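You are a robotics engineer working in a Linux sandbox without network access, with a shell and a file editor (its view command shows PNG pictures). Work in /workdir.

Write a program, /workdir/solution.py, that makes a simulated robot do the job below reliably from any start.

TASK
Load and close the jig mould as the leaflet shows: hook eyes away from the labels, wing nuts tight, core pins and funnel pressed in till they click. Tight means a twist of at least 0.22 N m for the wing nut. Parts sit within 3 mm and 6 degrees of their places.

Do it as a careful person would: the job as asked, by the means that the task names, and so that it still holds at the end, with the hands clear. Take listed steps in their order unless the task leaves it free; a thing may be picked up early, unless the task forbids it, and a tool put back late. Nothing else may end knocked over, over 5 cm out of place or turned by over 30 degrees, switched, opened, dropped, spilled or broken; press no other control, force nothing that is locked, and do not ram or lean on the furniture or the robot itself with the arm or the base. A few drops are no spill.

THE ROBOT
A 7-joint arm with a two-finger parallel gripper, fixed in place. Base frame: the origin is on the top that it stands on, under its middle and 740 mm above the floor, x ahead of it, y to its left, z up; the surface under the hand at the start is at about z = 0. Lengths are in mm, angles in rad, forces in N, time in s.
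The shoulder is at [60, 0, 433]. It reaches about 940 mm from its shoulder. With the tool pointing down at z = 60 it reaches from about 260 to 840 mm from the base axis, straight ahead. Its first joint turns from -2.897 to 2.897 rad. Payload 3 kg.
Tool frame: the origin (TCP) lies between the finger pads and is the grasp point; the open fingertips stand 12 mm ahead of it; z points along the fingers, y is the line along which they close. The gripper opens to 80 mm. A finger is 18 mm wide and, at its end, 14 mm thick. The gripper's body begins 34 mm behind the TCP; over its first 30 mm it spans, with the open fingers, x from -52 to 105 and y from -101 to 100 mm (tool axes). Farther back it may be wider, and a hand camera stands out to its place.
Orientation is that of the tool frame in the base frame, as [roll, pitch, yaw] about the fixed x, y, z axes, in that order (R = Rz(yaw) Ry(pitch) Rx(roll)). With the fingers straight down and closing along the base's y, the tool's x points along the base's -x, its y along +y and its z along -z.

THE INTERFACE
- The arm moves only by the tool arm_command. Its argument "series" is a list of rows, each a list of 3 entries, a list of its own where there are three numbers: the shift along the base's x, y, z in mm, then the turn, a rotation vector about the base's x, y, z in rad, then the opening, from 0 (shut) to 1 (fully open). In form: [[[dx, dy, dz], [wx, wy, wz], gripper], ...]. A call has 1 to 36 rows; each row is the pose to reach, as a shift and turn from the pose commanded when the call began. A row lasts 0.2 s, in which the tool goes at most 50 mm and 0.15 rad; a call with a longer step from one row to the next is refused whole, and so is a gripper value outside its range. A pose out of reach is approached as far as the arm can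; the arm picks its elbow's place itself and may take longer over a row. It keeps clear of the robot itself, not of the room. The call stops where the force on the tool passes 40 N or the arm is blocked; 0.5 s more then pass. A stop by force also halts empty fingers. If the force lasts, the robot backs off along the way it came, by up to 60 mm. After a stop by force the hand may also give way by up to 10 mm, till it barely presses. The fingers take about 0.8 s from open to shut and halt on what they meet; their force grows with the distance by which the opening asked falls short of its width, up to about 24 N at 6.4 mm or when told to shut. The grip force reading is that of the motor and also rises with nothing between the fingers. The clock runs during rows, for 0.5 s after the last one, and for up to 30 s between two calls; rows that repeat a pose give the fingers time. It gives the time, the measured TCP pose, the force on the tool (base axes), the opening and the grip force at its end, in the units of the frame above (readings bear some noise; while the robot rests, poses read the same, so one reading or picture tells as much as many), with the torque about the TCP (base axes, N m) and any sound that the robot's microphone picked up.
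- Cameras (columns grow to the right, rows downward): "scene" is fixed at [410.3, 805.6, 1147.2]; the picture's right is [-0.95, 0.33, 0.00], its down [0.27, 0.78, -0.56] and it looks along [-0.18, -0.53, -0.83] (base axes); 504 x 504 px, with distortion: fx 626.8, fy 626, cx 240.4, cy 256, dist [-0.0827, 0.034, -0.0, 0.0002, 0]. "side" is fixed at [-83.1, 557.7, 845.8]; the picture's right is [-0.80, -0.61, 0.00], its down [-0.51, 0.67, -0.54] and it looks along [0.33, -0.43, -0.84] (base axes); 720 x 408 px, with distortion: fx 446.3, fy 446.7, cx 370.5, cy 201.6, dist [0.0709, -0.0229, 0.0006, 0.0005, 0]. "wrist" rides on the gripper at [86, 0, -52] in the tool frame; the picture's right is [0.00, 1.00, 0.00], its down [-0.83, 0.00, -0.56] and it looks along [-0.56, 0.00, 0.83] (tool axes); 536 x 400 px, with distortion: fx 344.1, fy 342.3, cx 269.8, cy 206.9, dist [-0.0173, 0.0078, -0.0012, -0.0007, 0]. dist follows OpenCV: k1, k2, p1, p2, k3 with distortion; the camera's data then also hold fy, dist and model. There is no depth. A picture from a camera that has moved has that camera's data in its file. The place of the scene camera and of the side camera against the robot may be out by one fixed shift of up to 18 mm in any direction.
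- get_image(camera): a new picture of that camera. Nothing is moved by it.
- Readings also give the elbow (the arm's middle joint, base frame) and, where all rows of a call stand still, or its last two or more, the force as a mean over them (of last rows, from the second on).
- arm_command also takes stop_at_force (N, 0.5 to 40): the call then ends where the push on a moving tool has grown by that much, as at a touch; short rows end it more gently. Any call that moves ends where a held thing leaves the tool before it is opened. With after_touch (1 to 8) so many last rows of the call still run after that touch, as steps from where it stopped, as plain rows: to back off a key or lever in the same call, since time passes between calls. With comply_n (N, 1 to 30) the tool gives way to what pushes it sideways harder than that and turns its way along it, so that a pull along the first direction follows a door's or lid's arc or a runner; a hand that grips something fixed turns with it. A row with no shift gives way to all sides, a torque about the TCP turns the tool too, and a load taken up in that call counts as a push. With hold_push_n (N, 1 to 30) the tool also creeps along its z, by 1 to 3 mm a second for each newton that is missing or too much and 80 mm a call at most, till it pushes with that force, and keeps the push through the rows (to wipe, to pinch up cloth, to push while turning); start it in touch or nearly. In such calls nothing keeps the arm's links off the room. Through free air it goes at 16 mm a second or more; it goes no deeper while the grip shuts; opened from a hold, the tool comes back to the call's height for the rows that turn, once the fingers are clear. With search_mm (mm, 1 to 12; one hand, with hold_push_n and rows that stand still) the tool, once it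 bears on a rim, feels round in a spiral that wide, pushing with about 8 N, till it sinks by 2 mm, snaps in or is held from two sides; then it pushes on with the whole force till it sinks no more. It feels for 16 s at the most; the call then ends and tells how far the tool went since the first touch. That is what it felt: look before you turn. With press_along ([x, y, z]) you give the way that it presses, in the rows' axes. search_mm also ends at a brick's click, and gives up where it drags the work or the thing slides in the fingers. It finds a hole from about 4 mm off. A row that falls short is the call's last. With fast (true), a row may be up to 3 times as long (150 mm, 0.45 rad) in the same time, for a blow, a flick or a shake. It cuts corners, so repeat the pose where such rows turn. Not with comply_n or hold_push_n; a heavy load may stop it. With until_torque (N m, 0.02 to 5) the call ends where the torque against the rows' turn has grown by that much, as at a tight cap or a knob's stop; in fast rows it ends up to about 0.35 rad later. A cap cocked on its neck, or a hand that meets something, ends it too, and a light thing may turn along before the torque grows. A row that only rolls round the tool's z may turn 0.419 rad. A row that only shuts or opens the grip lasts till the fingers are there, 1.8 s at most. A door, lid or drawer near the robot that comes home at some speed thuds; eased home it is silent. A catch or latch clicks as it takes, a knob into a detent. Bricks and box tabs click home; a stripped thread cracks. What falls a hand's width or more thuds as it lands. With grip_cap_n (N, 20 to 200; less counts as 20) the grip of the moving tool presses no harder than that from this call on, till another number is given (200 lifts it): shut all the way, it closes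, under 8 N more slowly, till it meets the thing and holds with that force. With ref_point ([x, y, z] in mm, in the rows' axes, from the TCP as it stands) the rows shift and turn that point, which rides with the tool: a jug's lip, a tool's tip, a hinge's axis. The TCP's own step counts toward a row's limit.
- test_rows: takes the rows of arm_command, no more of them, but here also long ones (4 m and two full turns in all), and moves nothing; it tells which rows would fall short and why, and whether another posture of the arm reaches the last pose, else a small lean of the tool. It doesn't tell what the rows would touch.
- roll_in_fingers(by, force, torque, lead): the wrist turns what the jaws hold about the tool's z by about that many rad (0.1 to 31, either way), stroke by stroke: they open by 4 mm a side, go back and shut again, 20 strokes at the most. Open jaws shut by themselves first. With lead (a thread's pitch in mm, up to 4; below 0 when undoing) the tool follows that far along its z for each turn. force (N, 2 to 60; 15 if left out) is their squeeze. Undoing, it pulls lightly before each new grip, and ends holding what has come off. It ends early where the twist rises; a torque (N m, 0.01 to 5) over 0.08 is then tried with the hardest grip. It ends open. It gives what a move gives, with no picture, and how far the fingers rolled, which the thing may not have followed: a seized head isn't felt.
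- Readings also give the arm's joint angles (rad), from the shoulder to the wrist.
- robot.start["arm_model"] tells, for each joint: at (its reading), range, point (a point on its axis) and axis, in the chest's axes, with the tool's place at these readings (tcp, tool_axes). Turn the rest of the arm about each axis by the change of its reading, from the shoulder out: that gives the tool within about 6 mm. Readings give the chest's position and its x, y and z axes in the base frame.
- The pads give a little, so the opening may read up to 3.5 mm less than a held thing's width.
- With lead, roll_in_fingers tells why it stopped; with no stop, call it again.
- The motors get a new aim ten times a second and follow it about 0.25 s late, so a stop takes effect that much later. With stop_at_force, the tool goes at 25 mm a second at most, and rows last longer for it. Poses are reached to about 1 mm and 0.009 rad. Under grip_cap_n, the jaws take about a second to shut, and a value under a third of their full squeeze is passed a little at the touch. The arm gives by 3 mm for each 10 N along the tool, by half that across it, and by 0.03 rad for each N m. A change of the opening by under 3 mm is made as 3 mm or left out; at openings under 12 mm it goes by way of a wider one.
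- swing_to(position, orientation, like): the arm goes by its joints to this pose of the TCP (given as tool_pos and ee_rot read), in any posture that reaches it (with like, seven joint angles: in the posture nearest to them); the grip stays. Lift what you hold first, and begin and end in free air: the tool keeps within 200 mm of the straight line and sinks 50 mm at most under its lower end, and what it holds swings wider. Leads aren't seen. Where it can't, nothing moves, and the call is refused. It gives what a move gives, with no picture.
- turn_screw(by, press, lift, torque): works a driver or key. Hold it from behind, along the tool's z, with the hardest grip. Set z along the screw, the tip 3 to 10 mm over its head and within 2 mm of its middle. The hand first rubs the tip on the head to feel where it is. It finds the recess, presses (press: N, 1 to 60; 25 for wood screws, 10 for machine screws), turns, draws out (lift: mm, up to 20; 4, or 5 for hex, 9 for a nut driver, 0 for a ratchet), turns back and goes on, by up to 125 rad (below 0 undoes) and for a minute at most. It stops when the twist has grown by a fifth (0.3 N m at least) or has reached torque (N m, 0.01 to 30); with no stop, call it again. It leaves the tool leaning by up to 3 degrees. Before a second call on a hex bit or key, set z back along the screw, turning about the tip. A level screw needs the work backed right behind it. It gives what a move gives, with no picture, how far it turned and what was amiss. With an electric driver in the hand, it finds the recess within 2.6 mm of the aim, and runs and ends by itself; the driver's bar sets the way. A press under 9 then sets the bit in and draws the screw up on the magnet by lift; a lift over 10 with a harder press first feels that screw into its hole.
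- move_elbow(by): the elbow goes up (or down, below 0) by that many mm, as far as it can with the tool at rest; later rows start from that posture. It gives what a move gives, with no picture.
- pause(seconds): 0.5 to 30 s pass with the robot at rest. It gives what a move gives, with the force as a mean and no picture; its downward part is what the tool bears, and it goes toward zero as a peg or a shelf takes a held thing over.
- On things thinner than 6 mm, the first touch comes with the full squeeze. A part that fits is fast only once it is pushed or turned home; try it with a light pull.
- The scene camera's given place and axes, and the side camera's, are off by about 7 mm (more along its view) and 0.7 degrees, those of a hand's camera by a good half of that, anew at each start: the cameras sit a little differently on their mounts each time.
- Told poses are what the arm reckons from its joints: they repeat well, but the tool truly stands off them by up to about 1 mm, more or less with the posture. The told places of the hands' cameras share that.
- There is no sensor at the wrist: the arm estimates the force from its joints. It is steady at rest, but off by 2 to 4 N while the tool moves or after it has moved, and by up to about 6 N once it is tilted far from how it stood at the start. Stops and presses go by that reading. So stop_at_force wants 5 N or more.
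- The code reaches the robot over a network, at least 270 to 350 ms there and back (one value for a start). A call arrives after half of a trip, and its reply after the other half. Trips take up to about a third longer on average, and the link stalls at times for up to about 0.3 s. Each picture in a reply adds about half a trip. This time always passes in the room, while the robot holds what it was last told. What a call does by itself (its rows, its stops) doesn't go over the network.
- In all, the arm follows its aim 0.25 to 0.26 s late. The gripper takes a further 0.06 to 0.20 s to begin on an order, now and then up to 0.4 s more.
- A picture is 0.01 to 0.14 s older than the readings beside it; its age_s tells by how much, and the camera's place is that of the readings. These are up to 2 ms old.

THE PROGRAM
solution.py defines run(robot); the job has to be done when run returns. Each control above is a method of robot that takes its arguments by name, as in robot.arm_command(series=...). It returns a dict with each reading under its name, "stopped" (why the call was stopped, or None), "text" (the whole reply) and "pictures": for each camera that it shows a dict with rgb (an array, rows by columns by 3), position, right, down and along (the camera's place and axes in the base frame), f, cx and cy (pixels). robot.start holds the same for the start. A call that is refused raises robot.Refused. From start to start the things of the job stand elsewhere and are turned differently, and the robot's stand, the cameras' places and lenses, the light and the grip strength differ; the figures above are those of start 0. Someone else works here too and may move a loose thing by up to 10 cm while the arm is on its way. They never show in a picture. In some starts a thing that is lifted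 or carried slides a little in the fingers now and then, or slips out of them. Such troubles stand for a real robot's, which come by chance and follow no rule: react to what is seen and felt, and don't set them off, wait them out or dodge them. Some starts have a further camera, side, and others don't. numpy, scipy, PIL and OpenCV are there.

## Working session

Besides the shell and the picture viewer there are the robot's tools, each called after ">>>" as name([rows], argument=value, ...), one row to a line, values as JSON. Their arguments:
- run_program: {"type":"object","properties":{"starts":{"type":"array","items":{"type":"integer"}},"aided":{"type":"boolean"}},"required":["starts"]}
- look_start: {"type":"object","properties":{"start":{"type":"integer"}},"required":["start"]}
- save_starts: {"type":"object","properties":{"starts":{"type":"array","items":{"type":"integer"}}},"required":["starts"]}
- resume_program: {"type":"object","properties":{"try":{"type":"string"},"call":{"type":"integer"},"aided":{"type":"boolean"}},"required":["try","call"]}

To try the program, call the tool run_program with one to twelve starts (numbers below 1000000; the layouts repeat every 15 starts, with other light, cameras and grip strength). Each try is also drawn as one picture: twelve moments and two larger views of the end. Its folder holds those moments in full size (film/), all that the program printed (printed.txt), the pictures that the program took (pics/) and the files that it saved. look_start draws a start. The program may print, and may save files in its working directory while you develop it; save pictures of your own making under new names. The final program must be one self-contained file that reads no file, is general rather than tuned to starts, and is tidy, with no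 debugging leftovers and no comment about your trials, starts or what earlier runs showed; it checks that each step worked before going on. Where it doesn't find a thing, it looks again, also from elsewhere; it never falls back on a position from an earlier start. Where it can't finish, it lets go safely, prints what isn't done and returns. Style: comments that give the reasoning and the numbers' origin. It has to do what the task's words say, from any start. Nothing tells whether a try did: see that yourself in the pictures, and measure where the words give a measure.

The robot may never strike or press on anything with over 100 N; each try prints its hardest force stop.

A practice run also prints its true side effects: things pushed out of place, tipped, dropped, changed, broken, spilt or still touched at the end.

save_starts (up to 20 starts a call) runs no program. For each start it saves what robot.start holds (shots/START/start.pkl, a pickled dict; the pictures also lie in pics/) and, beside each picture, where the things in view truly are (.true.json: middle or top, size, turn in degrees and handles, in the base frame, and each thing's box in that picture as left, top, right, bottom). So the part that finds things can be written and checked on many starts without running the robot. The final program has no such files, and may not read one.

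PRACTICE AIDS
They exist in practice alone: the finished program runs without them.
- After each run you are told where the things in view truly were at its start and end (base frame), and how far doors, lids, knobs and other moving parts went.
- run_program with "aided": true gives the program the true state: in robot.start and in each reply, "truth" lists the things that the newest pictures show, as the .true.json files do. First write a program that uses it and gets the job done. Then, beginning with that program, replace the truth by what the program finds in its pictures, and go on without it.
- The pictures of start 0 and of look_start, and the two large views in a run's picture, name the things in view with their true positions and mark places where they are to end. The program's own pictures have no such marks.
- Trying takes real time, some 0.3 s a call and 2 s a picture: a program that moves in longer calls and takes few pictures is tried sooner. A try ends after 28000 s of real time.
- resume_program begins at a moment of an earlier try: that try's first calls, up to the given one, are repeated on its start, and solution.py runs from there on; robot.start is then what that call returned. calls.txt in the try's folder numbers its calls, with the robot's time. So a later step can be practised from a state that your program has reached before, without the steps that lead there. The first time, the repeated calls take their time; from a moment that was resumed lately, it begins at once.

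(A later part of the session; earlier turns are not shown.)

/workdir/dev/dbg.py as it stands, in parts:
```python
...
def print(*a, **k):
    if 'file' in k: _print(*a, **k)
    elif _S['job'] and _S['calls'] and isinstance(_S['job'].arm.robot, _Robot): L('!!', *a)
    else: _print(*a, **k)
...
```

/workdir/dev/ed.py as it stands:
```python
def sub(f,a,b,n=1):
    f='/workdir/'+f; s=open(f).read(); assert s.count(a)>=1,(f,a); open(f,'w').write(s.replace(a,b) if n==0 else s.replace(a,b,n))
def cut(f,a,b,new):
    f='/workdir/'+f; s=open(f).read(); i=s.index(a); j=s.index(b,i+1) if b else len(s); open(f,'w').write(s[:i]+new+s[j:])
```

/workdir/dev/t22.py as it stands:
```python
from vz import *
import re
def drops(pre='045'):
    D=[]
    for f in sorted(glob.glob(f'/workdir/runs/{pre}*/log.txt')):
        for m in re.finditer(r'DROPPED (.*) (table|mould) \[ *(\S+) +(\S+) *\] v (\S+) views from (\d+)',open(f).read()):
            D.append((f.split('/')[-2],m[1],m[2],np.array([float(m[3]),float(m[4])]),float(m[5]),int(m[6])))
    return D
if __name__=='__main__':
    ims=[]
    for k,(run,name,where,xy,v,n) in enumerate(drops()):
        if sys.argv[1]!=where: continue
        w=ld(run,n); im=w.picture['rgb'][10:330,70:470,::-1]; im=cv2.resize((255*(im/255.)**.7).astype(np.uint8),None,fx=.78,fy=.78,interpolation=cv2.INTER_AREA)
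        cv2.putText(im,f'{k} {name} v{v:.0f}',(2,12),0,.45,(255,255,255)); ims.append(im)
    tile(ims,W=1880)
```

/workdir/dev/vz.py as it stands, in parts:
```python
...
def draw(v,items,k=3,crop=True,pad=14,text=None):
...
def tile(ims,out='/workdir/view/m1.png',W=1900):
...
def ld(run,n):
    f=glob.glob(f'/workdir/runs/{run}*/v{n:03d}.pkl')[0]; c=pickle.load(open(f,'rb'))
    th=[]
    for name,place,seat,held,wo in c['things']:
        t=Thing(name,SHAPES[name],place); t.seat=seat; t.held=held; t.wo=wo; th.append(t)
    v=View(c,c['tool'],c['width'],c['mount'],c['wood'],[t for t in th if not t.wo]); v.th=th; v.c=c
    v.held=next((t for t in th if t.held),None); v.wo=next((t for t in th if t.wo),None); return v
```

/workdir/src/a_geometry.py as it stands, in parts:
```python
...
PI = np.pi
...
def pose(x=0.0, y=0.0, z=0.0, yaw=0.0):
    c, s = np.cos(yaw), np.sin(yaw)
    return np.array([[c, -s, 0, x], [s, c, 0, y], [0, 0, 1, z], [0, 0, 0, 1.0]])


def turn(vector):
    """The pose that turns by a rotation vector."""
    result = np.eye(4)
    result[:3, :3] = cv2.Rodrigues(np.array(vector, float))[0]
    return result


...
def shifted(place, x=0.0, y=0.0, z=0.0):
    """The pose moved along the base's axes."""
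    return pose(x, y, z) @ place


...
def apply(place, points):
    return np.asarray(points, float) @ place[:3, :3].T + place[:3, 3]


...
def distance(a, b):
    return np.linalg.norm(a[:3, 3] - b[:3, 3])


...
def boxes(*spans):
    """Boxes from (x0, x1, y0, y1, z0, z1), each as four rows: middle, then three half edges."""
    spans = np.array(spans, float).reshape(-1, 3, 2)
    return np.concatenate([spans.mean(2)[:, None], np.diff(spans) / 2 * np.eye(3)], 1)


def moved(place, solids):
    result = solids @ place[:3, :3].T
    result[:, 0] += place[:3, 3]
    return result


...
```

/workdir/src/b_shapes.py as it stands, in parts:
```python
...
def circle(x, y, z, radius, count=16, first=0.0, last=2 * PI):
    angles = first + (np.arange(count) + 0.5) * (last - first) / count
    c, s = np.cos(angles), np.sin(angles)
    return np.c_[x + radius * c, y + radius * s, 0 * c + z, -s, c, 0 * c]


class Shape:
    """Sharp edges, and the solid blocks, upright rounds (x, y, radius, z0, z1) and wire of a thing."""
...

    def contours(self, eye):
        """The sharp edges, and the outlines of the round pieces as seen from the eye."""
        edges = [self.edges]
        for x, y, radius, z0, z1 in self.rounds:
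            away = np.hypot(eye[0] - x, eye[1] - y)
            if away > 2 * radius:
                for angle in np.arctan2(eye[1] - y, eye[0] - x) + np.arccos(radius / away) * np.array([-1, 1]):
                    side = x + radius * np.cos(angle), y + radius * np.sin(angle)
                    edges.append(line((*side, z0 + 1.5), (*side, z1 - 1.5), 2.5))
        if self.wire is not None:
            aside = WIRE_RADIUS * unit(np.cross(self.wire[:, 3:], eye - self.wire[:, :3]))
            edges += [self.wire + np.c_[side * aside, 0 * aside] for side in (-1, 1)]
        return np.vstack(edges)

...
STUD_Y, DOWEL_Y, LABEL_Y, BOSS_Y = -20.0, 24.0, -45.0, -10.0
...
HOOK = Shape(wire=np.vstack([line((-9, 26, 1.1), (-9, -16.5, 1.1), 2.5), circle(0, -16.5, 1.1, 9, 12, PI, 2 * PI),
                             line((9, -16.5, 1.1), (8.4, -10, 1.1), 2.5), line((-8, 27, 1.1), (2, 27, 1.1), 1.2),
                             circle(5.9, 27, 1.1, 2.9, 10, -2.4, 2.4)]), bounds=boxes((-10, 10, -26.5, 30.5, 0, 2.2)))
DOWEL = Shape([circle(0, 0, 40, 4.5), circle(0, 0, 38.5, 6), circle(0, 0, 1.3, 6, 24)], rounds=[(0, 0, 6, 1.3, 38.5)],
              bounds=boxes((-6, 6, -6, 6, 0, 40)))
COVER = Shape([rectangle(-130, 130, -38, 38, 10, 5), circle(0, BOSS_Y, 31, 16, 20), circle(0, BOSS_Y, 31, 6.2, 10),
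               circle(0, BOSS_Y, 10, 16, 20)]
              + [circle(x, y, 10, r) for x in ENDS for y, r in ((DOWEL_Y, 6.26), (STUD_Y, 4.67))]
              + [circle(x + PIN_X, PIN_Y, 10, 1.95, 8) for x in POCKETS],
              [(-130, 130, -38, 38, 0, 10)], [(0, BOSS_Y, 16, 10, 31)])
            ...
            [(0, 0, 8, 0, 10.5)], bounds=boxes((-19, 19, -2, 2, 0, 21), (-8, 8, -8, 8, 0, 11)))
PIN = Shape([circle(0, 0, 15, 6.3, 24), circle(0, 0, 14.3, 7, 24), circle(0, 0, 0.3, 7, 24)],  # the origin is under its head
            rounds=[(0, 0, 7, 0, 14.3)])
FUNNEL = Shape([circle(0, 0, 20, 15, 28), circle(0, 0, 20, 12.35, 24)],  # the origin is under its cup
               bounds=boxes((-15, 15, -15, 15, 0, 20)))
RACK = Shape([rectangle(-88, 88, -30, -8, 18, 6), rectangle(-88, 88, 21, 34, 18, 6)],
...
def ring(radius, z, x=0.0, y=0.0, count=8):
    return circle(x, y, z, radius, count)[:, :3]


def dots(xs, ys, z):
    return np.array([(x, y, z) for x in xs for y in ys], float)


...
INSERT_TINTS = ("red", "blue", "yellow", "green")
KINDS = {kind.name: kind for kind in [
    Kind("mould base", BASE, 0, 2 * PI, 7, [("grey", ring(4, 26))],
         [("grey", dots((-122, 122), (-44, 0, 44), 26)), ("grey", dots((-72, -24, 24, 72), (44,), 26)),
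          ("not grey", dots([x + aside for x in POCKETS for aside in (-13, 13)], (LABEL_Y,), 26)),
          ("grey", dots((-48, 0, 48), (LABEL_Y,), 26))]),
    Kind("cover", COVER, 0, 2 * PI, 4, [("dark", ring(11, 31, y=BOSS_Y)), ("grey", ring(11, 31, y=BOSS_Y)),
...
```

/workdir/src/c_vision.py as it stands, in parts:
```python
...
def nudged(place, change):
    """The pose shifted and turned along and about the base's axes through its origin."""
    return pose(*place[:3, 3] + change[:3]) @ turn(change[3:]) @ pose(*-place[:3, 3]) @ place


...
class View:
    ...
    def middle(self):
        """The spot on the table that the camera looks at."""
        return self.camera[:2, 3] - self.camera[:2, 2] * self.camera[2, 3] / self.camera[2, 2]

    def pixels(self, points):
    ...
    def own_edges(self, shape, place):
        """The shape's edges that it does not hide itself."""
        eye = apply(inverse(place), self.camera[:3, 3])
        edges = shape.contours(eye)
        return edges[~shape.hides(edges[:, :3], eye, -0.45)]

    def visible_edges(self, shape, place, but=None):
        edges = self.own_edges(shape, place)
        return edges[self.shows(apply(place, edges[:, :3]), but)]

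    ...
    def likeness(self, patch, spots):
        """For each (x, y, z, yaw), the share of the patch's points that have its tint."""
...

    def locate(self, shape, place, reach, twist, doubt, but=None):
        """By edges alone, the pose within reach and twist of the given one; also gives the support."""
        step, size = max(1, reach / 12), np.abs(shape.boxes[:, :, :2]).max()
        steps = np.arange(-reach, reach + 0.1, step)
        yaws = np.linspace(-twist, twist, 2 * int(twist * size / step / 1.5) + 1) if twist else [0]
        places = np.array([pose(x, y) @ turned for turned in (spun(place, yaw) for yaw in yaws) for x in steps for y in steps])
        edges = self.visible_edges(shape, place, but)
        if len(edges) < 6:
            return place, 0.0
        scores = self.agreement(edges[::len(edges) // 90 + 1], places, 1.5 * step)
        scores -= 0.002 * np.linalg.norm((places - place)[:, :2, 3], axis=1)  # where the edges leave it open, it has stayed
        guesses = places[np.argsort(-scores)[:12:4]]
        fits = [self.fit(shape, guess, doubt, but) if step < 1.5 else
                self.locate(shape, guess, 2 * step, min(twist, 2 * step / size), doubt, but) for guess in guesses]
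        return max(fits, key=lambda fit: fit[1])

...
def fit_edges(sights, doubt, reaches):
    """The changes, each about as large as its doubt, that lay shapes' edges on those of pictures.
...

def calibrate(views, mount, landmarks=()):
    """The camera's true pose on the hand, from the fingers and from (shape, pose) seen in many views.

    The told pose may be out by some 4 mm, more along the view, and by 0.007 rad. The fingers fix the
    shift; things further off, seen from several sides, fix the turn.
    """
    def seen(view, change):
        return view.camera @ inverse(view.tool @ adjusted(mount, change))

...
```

View /workdir/view/m1.png

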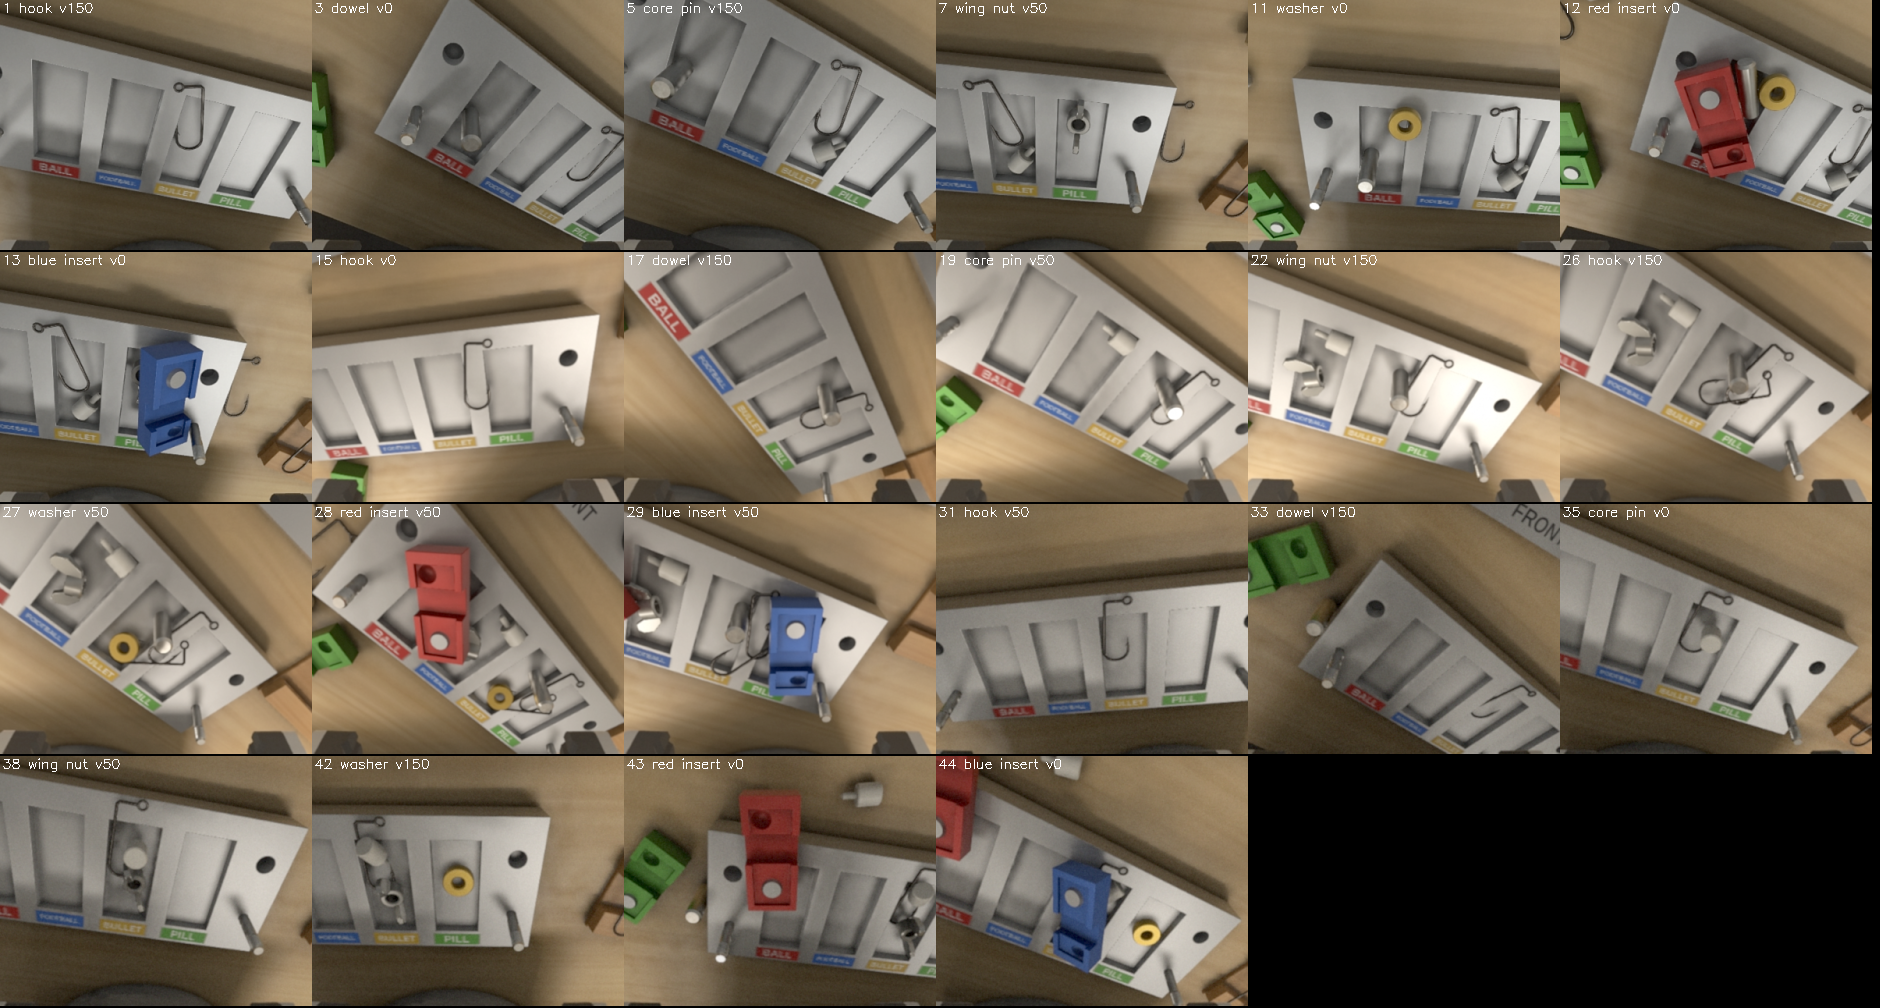

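```bash
cd /workdir/dev; cat > t23.py <<'E'
from t22 import *
D=drops(); ims=[]
def crop(k,j,xy,z,r=34):
    run,_,_,_,_,n=D[k]; w=ld(run,n+j); u,v=w.pixels(np.array([[*xy,z]]))[0].astype(int); im=np.pad(w.picture['rgb'][:,:,::-1],((r,r),(r,r),(0,0)))[max(v,0):max(v,0)+2*r,max(u,0):max(u,0)+2*r]
    return cv2.resize((255*(im/255.)**.7).astype(np.uint8),(230,230),interpolation=cv2.INTER_CUBIC)
for j in range(3): ims.append(crop(21,j,(330,98),8,42))
for j in (1,2): ims.append(crop(20,j,D[20][3],20,48))
for j in (0,1): ims.append(crop(34,j,D[34][3],20,60))
ims.append(crop(23,0,D[23][3],7,60))
tile(ims,W=1850)
w=ld(D[21][0],D[21][5]); print([t for t in w.c['truth'] if t['name']=='wing nut' and t['centre'][2]<9])
E
python t23.py
```

```text
[{'name': 'wing nut', 'centre': [330.0, 98.0, 8.0], 'size': [38.0, 16.0, 21.0], 'yaw': 17.0, 'tilt': 90, 'foot_top_z': [-6.0, 21.0]}]
```

View /workdir/view/m1.png

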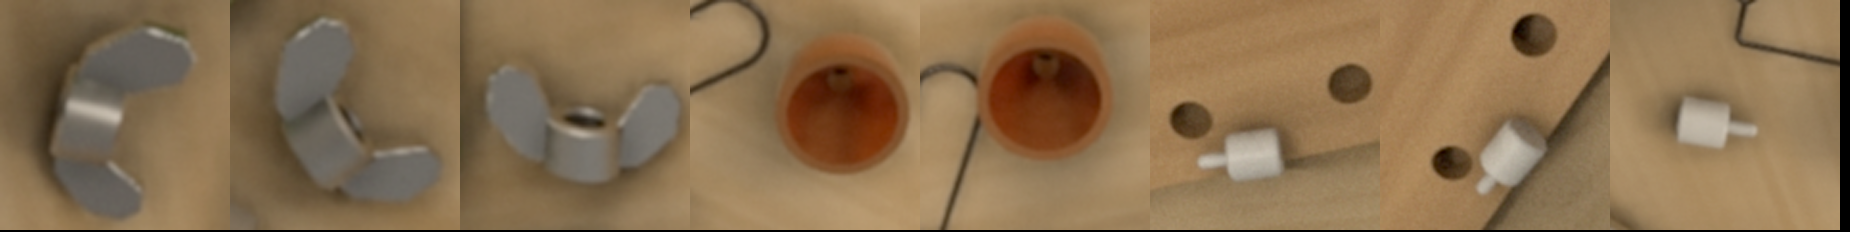

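```bash
cd /workdir; cat > /tmp/e5.py <<'E'
import sys; sys.path.insert(0,'dev')
from ed import *
B='src/b_shapes.py'; C='src/c_vision.py'; E='src/e_bench.py'
sub(B,'''            rounds=[(0, 0, 7, 0, 14.3)])''','''            rounds=[(0, 0, 7, 0, 14.3), (0, 0, 2, -9, 0)])''')
sub(B,'''PIN = Shape([circle(0, 0, 15, 6.3, 24), circle(0, 0, 14.3, 7, 24), circle(0, 0, 0.3, 7, 24)],  # the origin is under its head''',
'''# The origins of the pin and of the funnel are under their heads, where their stems begin.
PIN = Shape([circle(0, 0, 15, 6.3, 24), circle(0, 0, 14.3, 7, 24), circle(0, 0, 0.3, 7, 24), circle(0, 0, -9, 1.8, 8)],''')
sub(B,'''circle(0, 0, 20, 12.35, 24)],  # the origin is under its cup
               bounds=boxes((-15, 15, -15, 15, 0, 20)))''','''circle(0, 0, 20, 12.35, 24)], rounds=[(0, 0, 14.5, 4, 19.5)],
               bounds=boxes((-15, 15, -15, 15, 0, 20), (-6, 6, -6, 6, -12, 0)))''')
sub(B,'''    def contours(self, eye):''','''    def foot(self, place):
        """The height of the lowest point when the thing has that pose."""
        spots = [circle(x, y, z, radius)[:, :3] for x, y, radius, *ends in self.rounds for z in ends]
        solids = moved(place, self.boxes)
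        if not spots or self is FUNNEL and place[2, 2] > 0.7 or self is COVER:
            return (solids[:, 0, 2] - np.abs(solids[:, 1:, 2]).sum(1)).min()
        return apply(place, np.vstack([*spots, self.edges[:, :3]]))[:, 2].min()

    def contours(self, eye):''')
open('/workdir/'+B,'a').write('''# How a part may come to rest after a fall, as (its pose, the turn after which that looks the same).
ON_SIDE, ON_HEAD = turn([0, PI / 2, 0]), turn([0, PI, 0])
UPRIGHT, ROUND = [(np.eye(4), 2 * PI)], [(np.eye(4), 0)]
# For each part: its tint, points within it that show this tint from any side, and its ways to rest.
FALLEN = {
    **{tint + " insert": (tint, dots((-10, 10), (0, -30, 30), 9), UPRIGHT) for tint in INSERT_TINTS},
    "hook": ("thin", HOOK.wire[[8, 0, 16, 20, 23, 27, 31, 36, 39], :3], UPRIGHT),
    "dowel": ("not wood", dots((0,), (0,), (20, 8, 32)), ROUND + [(ON_SIDE, PI)]),
    "cover": ("dark", np.vstack([dots((0,), (BOSS_Y,), 22), ring(10, 22, y=BOSS_Y)]), UPRIGHT),
    "washer": ("yellow", ring(7.7, 6), ROUND),
    "wing nut": ("not wood", dots((0, -14, 14), (0,), (6, 13))[[0, 3, 5]], [(np.eye(4), PI), (ON_SIDE @ pose(yaw=PI / 2), 2 * PI)]),
    "core pin": ("grey", np.vstack([dots((0,), (0,), (7, 3, 11)), ring(4, 7, count=4)]), ROUND + [(ON_SIDE, 2 * PI), (ON_HEAD, 0)]),
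    "funnel": ("orange", np.vstack([dots((0,), (0,), 12), ring(10, 12)]), ROUND + [(ON_SIDE, 2 * PI), (ON_HEAD, 0)]),
}


''')
sub(B,'''def dots(xs, ys, z):
    return np.array([(x, y, z) for x in xs for y in ys], float)''','''def dots(xs, ys, zs):
    return np.array(list(itertools.product(xs, ys, np.atleast_1d(zs))), float)''')
sub(C,'''    def locate(self''','''    def glimpses(self, name, rest, period, height, middle, reach):
        """The few poses in which a fallen part, resting so at about that height, suits the picture best."""
        shape, (tint, marks, _) = KINDS[name].shape, FALLEN[name]
        step, size = 1.5 if tint == "thin" else 2.5, np.abs(shape.boxes).sum(1).max()
        rest = shifted(rest, *-apply(rest, marks[0])[:2], height - shape.foot(rest))
        spots = dots(*(np.arange(at - reach, at + reach, step) for at in middle[:2]), 0)
        spots = np.c_[spots, spots[:, 2]][self.likeness((tint, apply(rest, marks[:1])), np.c_[spots, spots[:, 2]]) > 0.41]
        scores, places = [np.zeros(0)], [np.zeros((0, 4, 4))]
        for yaw in np.arange(0, period or 1e-3, min(0.3, 1.4 * step / size)):
            shares = self.likeness((tint, apply(rest, marks)), spots + (0, 0, 0, yaw))
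            if (shares > 0.45).any():
                poses = np.tile(pose(yaw=yaw) @ rest, ((shares > 0.45).sum(), 1, 1))
                poses[:, :2, 3] += spots[shares > 0.45, :2]
                edges = self.own_edges(shape, pose(*middle[:2], 0, yaw) @ rest)
                scores.append(self.agreement(edges[::len(edges) // 36 + 1], poses, 2.5) + 0.3 * shares[shares > 0.45])
                places.append(poses)
        scores, places, found = np.concatenate(scores), np.concatenate(places), []
        while len(places) and len(found) < 5:
            found.append(places[np.argmax(scores)])
            other = (np.linalg.norm((places - found[-1])[:, :2, 3], axis=1) > 9) | ((places[:, :3, :3] * found[-1][:3, :3]).sum((1, 2)) < 2)
            scores, places = scores[other], places[other]
        return found

    def locate(self''')
sub(C,'''def calibrate(views''','''def settle(shape, place, views, changes, blur):
    """Of the changes to the pose, the one with which the views together agree best: (score, pose)."""
    places = np.tile(place, (len(changes), 1, 1))
    places[:, :3, :3] = Rotation.from_rotvec(changes[:, 3:]).as_matrix() @ place[:3, :3]
    places[:, :3, 3] += changes[:, :3] + (place[:3, :3] - places[:, :3, :3]) @ shape.boxes[0, 0]
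    scores = np.zeros(len(places))
    for view in views:
        edges = view.own_edges(shape, place)
        scores += view.agreement(edges[::len(edges) // 60 + 1], places, blur) / len(views)
    return scores.max(), places[scores.argmax()]


def seek_fallen(name, views, middle, reach):
    """The poses, in all six freedoms, at which a fallen part may lie: (score, pose), the surest first.

    One picture gives the lines of sight, the others the distance along them and the tilt.
    """
    shape, (tint, marks, rests) = KINDS[name].shape, FALLEN[name]
    size, random = np.abs(shape.boxes).sum(1).max(), np.random.default_rng(0)
    guesses = []
    for (rest, period), height in itertools.product(rests, (0, 22, 44)):
        for place in views[0].glimpses(name, rest, period, height, middle, reach):
            sight = views[0].camera[:3, 3] - apply(place, shape.boxes[0, 0])
            ups = np.arange(-14 if height else -2, 15, 1.5)[:, None]
            guesses.append(settle(shape, place, views, np.c_[ups * sight / sight[2], 0 * ups * sight], 2.5))
    found = []
    for _, place in sorted(guesses, key=lambda guess: -guess[0])[:10]:
        for spread, blur in ((1, 2.5), (0.7, 2.5), (0.4, 1.5), (0.2, 1.5)):
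            changes = spread * random.normal(size=(500, 6)) * (1.5, 1.5, 3, *[min(0.2, 6 / size)] * 2, min(0.2, 2.5 / size))
            changes[0] = 0
            place = settle(shape, place, views, changes, blur)[1]
        sights = [(view, shape, lambda change, start=place: nudged(start, change), None) for view in views]
        change, supports = fit_edges(sights, [2, 2, 2, 0.1, 0.1, 0.1], (3, 2, 1.5, 1.5))
        place = nudged(place, change)
        shown = [len(view.visible_edges(shape, place)) / len(view.own_edges(shape, place)) for view in views]
        tints = [view.likeness((tint, apply(place, marks)), np.zeros((1, 4)))[0] for view in views]
        if shape.foot(place) > -3 and sum(shown):
            agreement = settle(shape, place, views, np.zeros((1, 6)), 1.5)[0]
            found.append(((np.average(supports, weights=shown) + agreement) / 2 * (np.mean(shown) * np.mean(tints)) ** 0.3, place))
    return sorted(found, key=lambda sighting: -sighting[0])


def calibrate(views''')
E
python /tmp/e5.py; dev/build.sh dev/dbg.py; cat > dev/t24.py <<'E'
from t22 import *
from multiprocessing import Pool
D=drops(sys.argv[1])
def one(k):
    run,name,where,xy,v,n=D[k]; V=[ld(run,n+j) for j in range(3)]; t=time.time()
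    F=seek_fallen(name,V,xy,80); sh=KINDS[name].shape
    F=[f for f in F if all(distance(f[1],o.place)>9 for o in V[0].th)]
    if not F: return f'{k} {name} none',[]
    s,p=F[0]; nxt=next((a for a,b in F if distance(b,p)>8 or b[:3,2]@p[:3,2]<.7 and sh is not DOWEL),0)
    return f'{k} {name[-4:]} {s:.2f}/{nxt:.2f} foot {sh.foot(p):.1f} tilt {np.degrees(np.arccos(np.clip(p[2,2],-1,1))):.0f} d {np.hypot(*(p[:2,3]-xy)):.0f} {time.time()-t:.0f}s',[cv2.resize((lambda im:np.pad(im,((0,max(im.shape[:2])-im.shape[0]),(0,max(im.shape[:2])-im.shape[1]),(0,0))))(draw(V[1],[(sh,p)],k=3,pad=10)),(156,156),interpolation=cv2.INTER_AREA)]
K=[int(a) for a in sys.argv[2:]] or range(len(D))
R=Pool(2).map(one,K,1); print(' | '.join(r[0] for r in R))
tile([cv2.putText(im,str(k),(2,12),0,.45,(0,255,255)) for k,r in zip(K,R) for im in r[1]],W=1880)
E
cd dev; OMP_NUM_THREADS=1 python t24.py 045
```

```text
0 hook 0.80/0.36 foot -0.4 tilt 2 d 11 2s | 1 hook 0.25/0.25 foot 17.1 tilt 11 d 23 2s | 2 owel 0.38/0.24 foot -0.4 tilt 95 d 14 2s | 3 owel 0.54/0.36 foot 19.3 tilt 0 d 1 3s | 4  pin 0.67/0.58 foot 0.5 tilt 2 d 2 1s | 5  pin 0.34/0.32 foot 25.2 tilt 100 d 50 3s | 6  nut 0.20/0.16 foot -2.4 tilt 17 d 91 2s | 7  nut 0.51/0.18 foot 17.9 tilt 6 d 11 4s | 8  pin 0.70/0.61 foot -0.2 tilt 179 d 53 1s | 9  pin 0.59/0.55 foot 17.5 tilt 180 d 40 1s | 10 hook 0.87/0.30 foot -0.5 tilt 1 d 11 1s | 11 sher 0.67/0.00 foot 25.1 tilt 4 d 2 0s | 12 sert 0.76/0.23 foot 25.8 tilt 0 d 4 2s | 13 sert 0.74/0.23 foot 25.6 tilt 31 d 11 2s | 14 hook 0.86/0.24 foot -1.3 tilt 1 d 13 2s | 15 hook 0.61/0.21 foot 24.5 tilt 1 d 11 2s | 16 owel 0.32/0.28 foot -2.5 tilt 77 d 88 2s | 17 owel 0.43/0.39 foot 19.0 tilt 1 d 41 3s | 18  pin 0.32/0.30 foot 2.3 tilt 149 d 89 2s | 19  pin 0.46/0.45 foot 14.8 tilt 99 d 63 3s | 20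 nnel 0.73/0.63 foot -2.7 tilt 2 d 9 1s | 21  nut 0.27/0.23 foot 2.6 tilt 22 d 34 3s | 22  nut 0.26/0.25 foot 55.9 tilt 103 d 12 5s | 23  pin 0.62/0.48 foot -0.3 tilt 88 d 4 2s | 24  pin 0.33/0.32 foot -2.3 tilt 176 d 59 2s | 25 hook 0.86/0.75 foot -0.8 tilt 1 d 23 2s | 26 hook 0.58/0.41 foot 25.4 tilt 1 d 31 2s | 27 sher 0.67/0.00 foot 18.8 tilt 20 d 29 1s | 28 sert 0.74/0.34 foot 25.3 tilt 15 d 19 2s | 29 sert 0.74/0.25 foot 25.4 tilt 4 d 20 2s | 30 hook 0.85/0.39 foot -0.9 tilt 1 d 12 2s | 31 hook 0.65/0.38 foot 15.6 tilt 13 d 21 2s | 32 owel 0.39/0.31 foot 1.2 tilt 95 d 51 2s | 33 owel 0.45/0.45 foot 1.5 tilt 0 d 54 3s | 34  pin 0.41/0.41 foot 17.8 tilt 177 d 64 1s | 35  pin 0.45/0.21 foot 19.3 tilt 1 d 1 3s | 36 nnel 0.73/0.62 foot 15.9 tilt 0 d 1 1s | 37  nut 0.25/0.20 foot 1.0 tilt 83 d 73 2s | 38  nut 0.17/0.15 foot 24.8 tilt 93 d 24 5s | 39  pin 0.59/0.49 foot 17.4 tilt 88 d 14 1s | 40  pin 0.55/0.46 foot 17.9 tilt 89 d 58 1s | 41 hook 0.83/0.71 foot -0.3 tilt 1 d 18 2s | 42 sher 0.29/0.00 foot 17.4 tilt 9 d 2 0s | 43 sert 0.72/0.36 foot 25.7 tilt 0 d 26 2s | 44 sert 0.69/0.29 foot 25.3 tilt 34 d 17 2s
```

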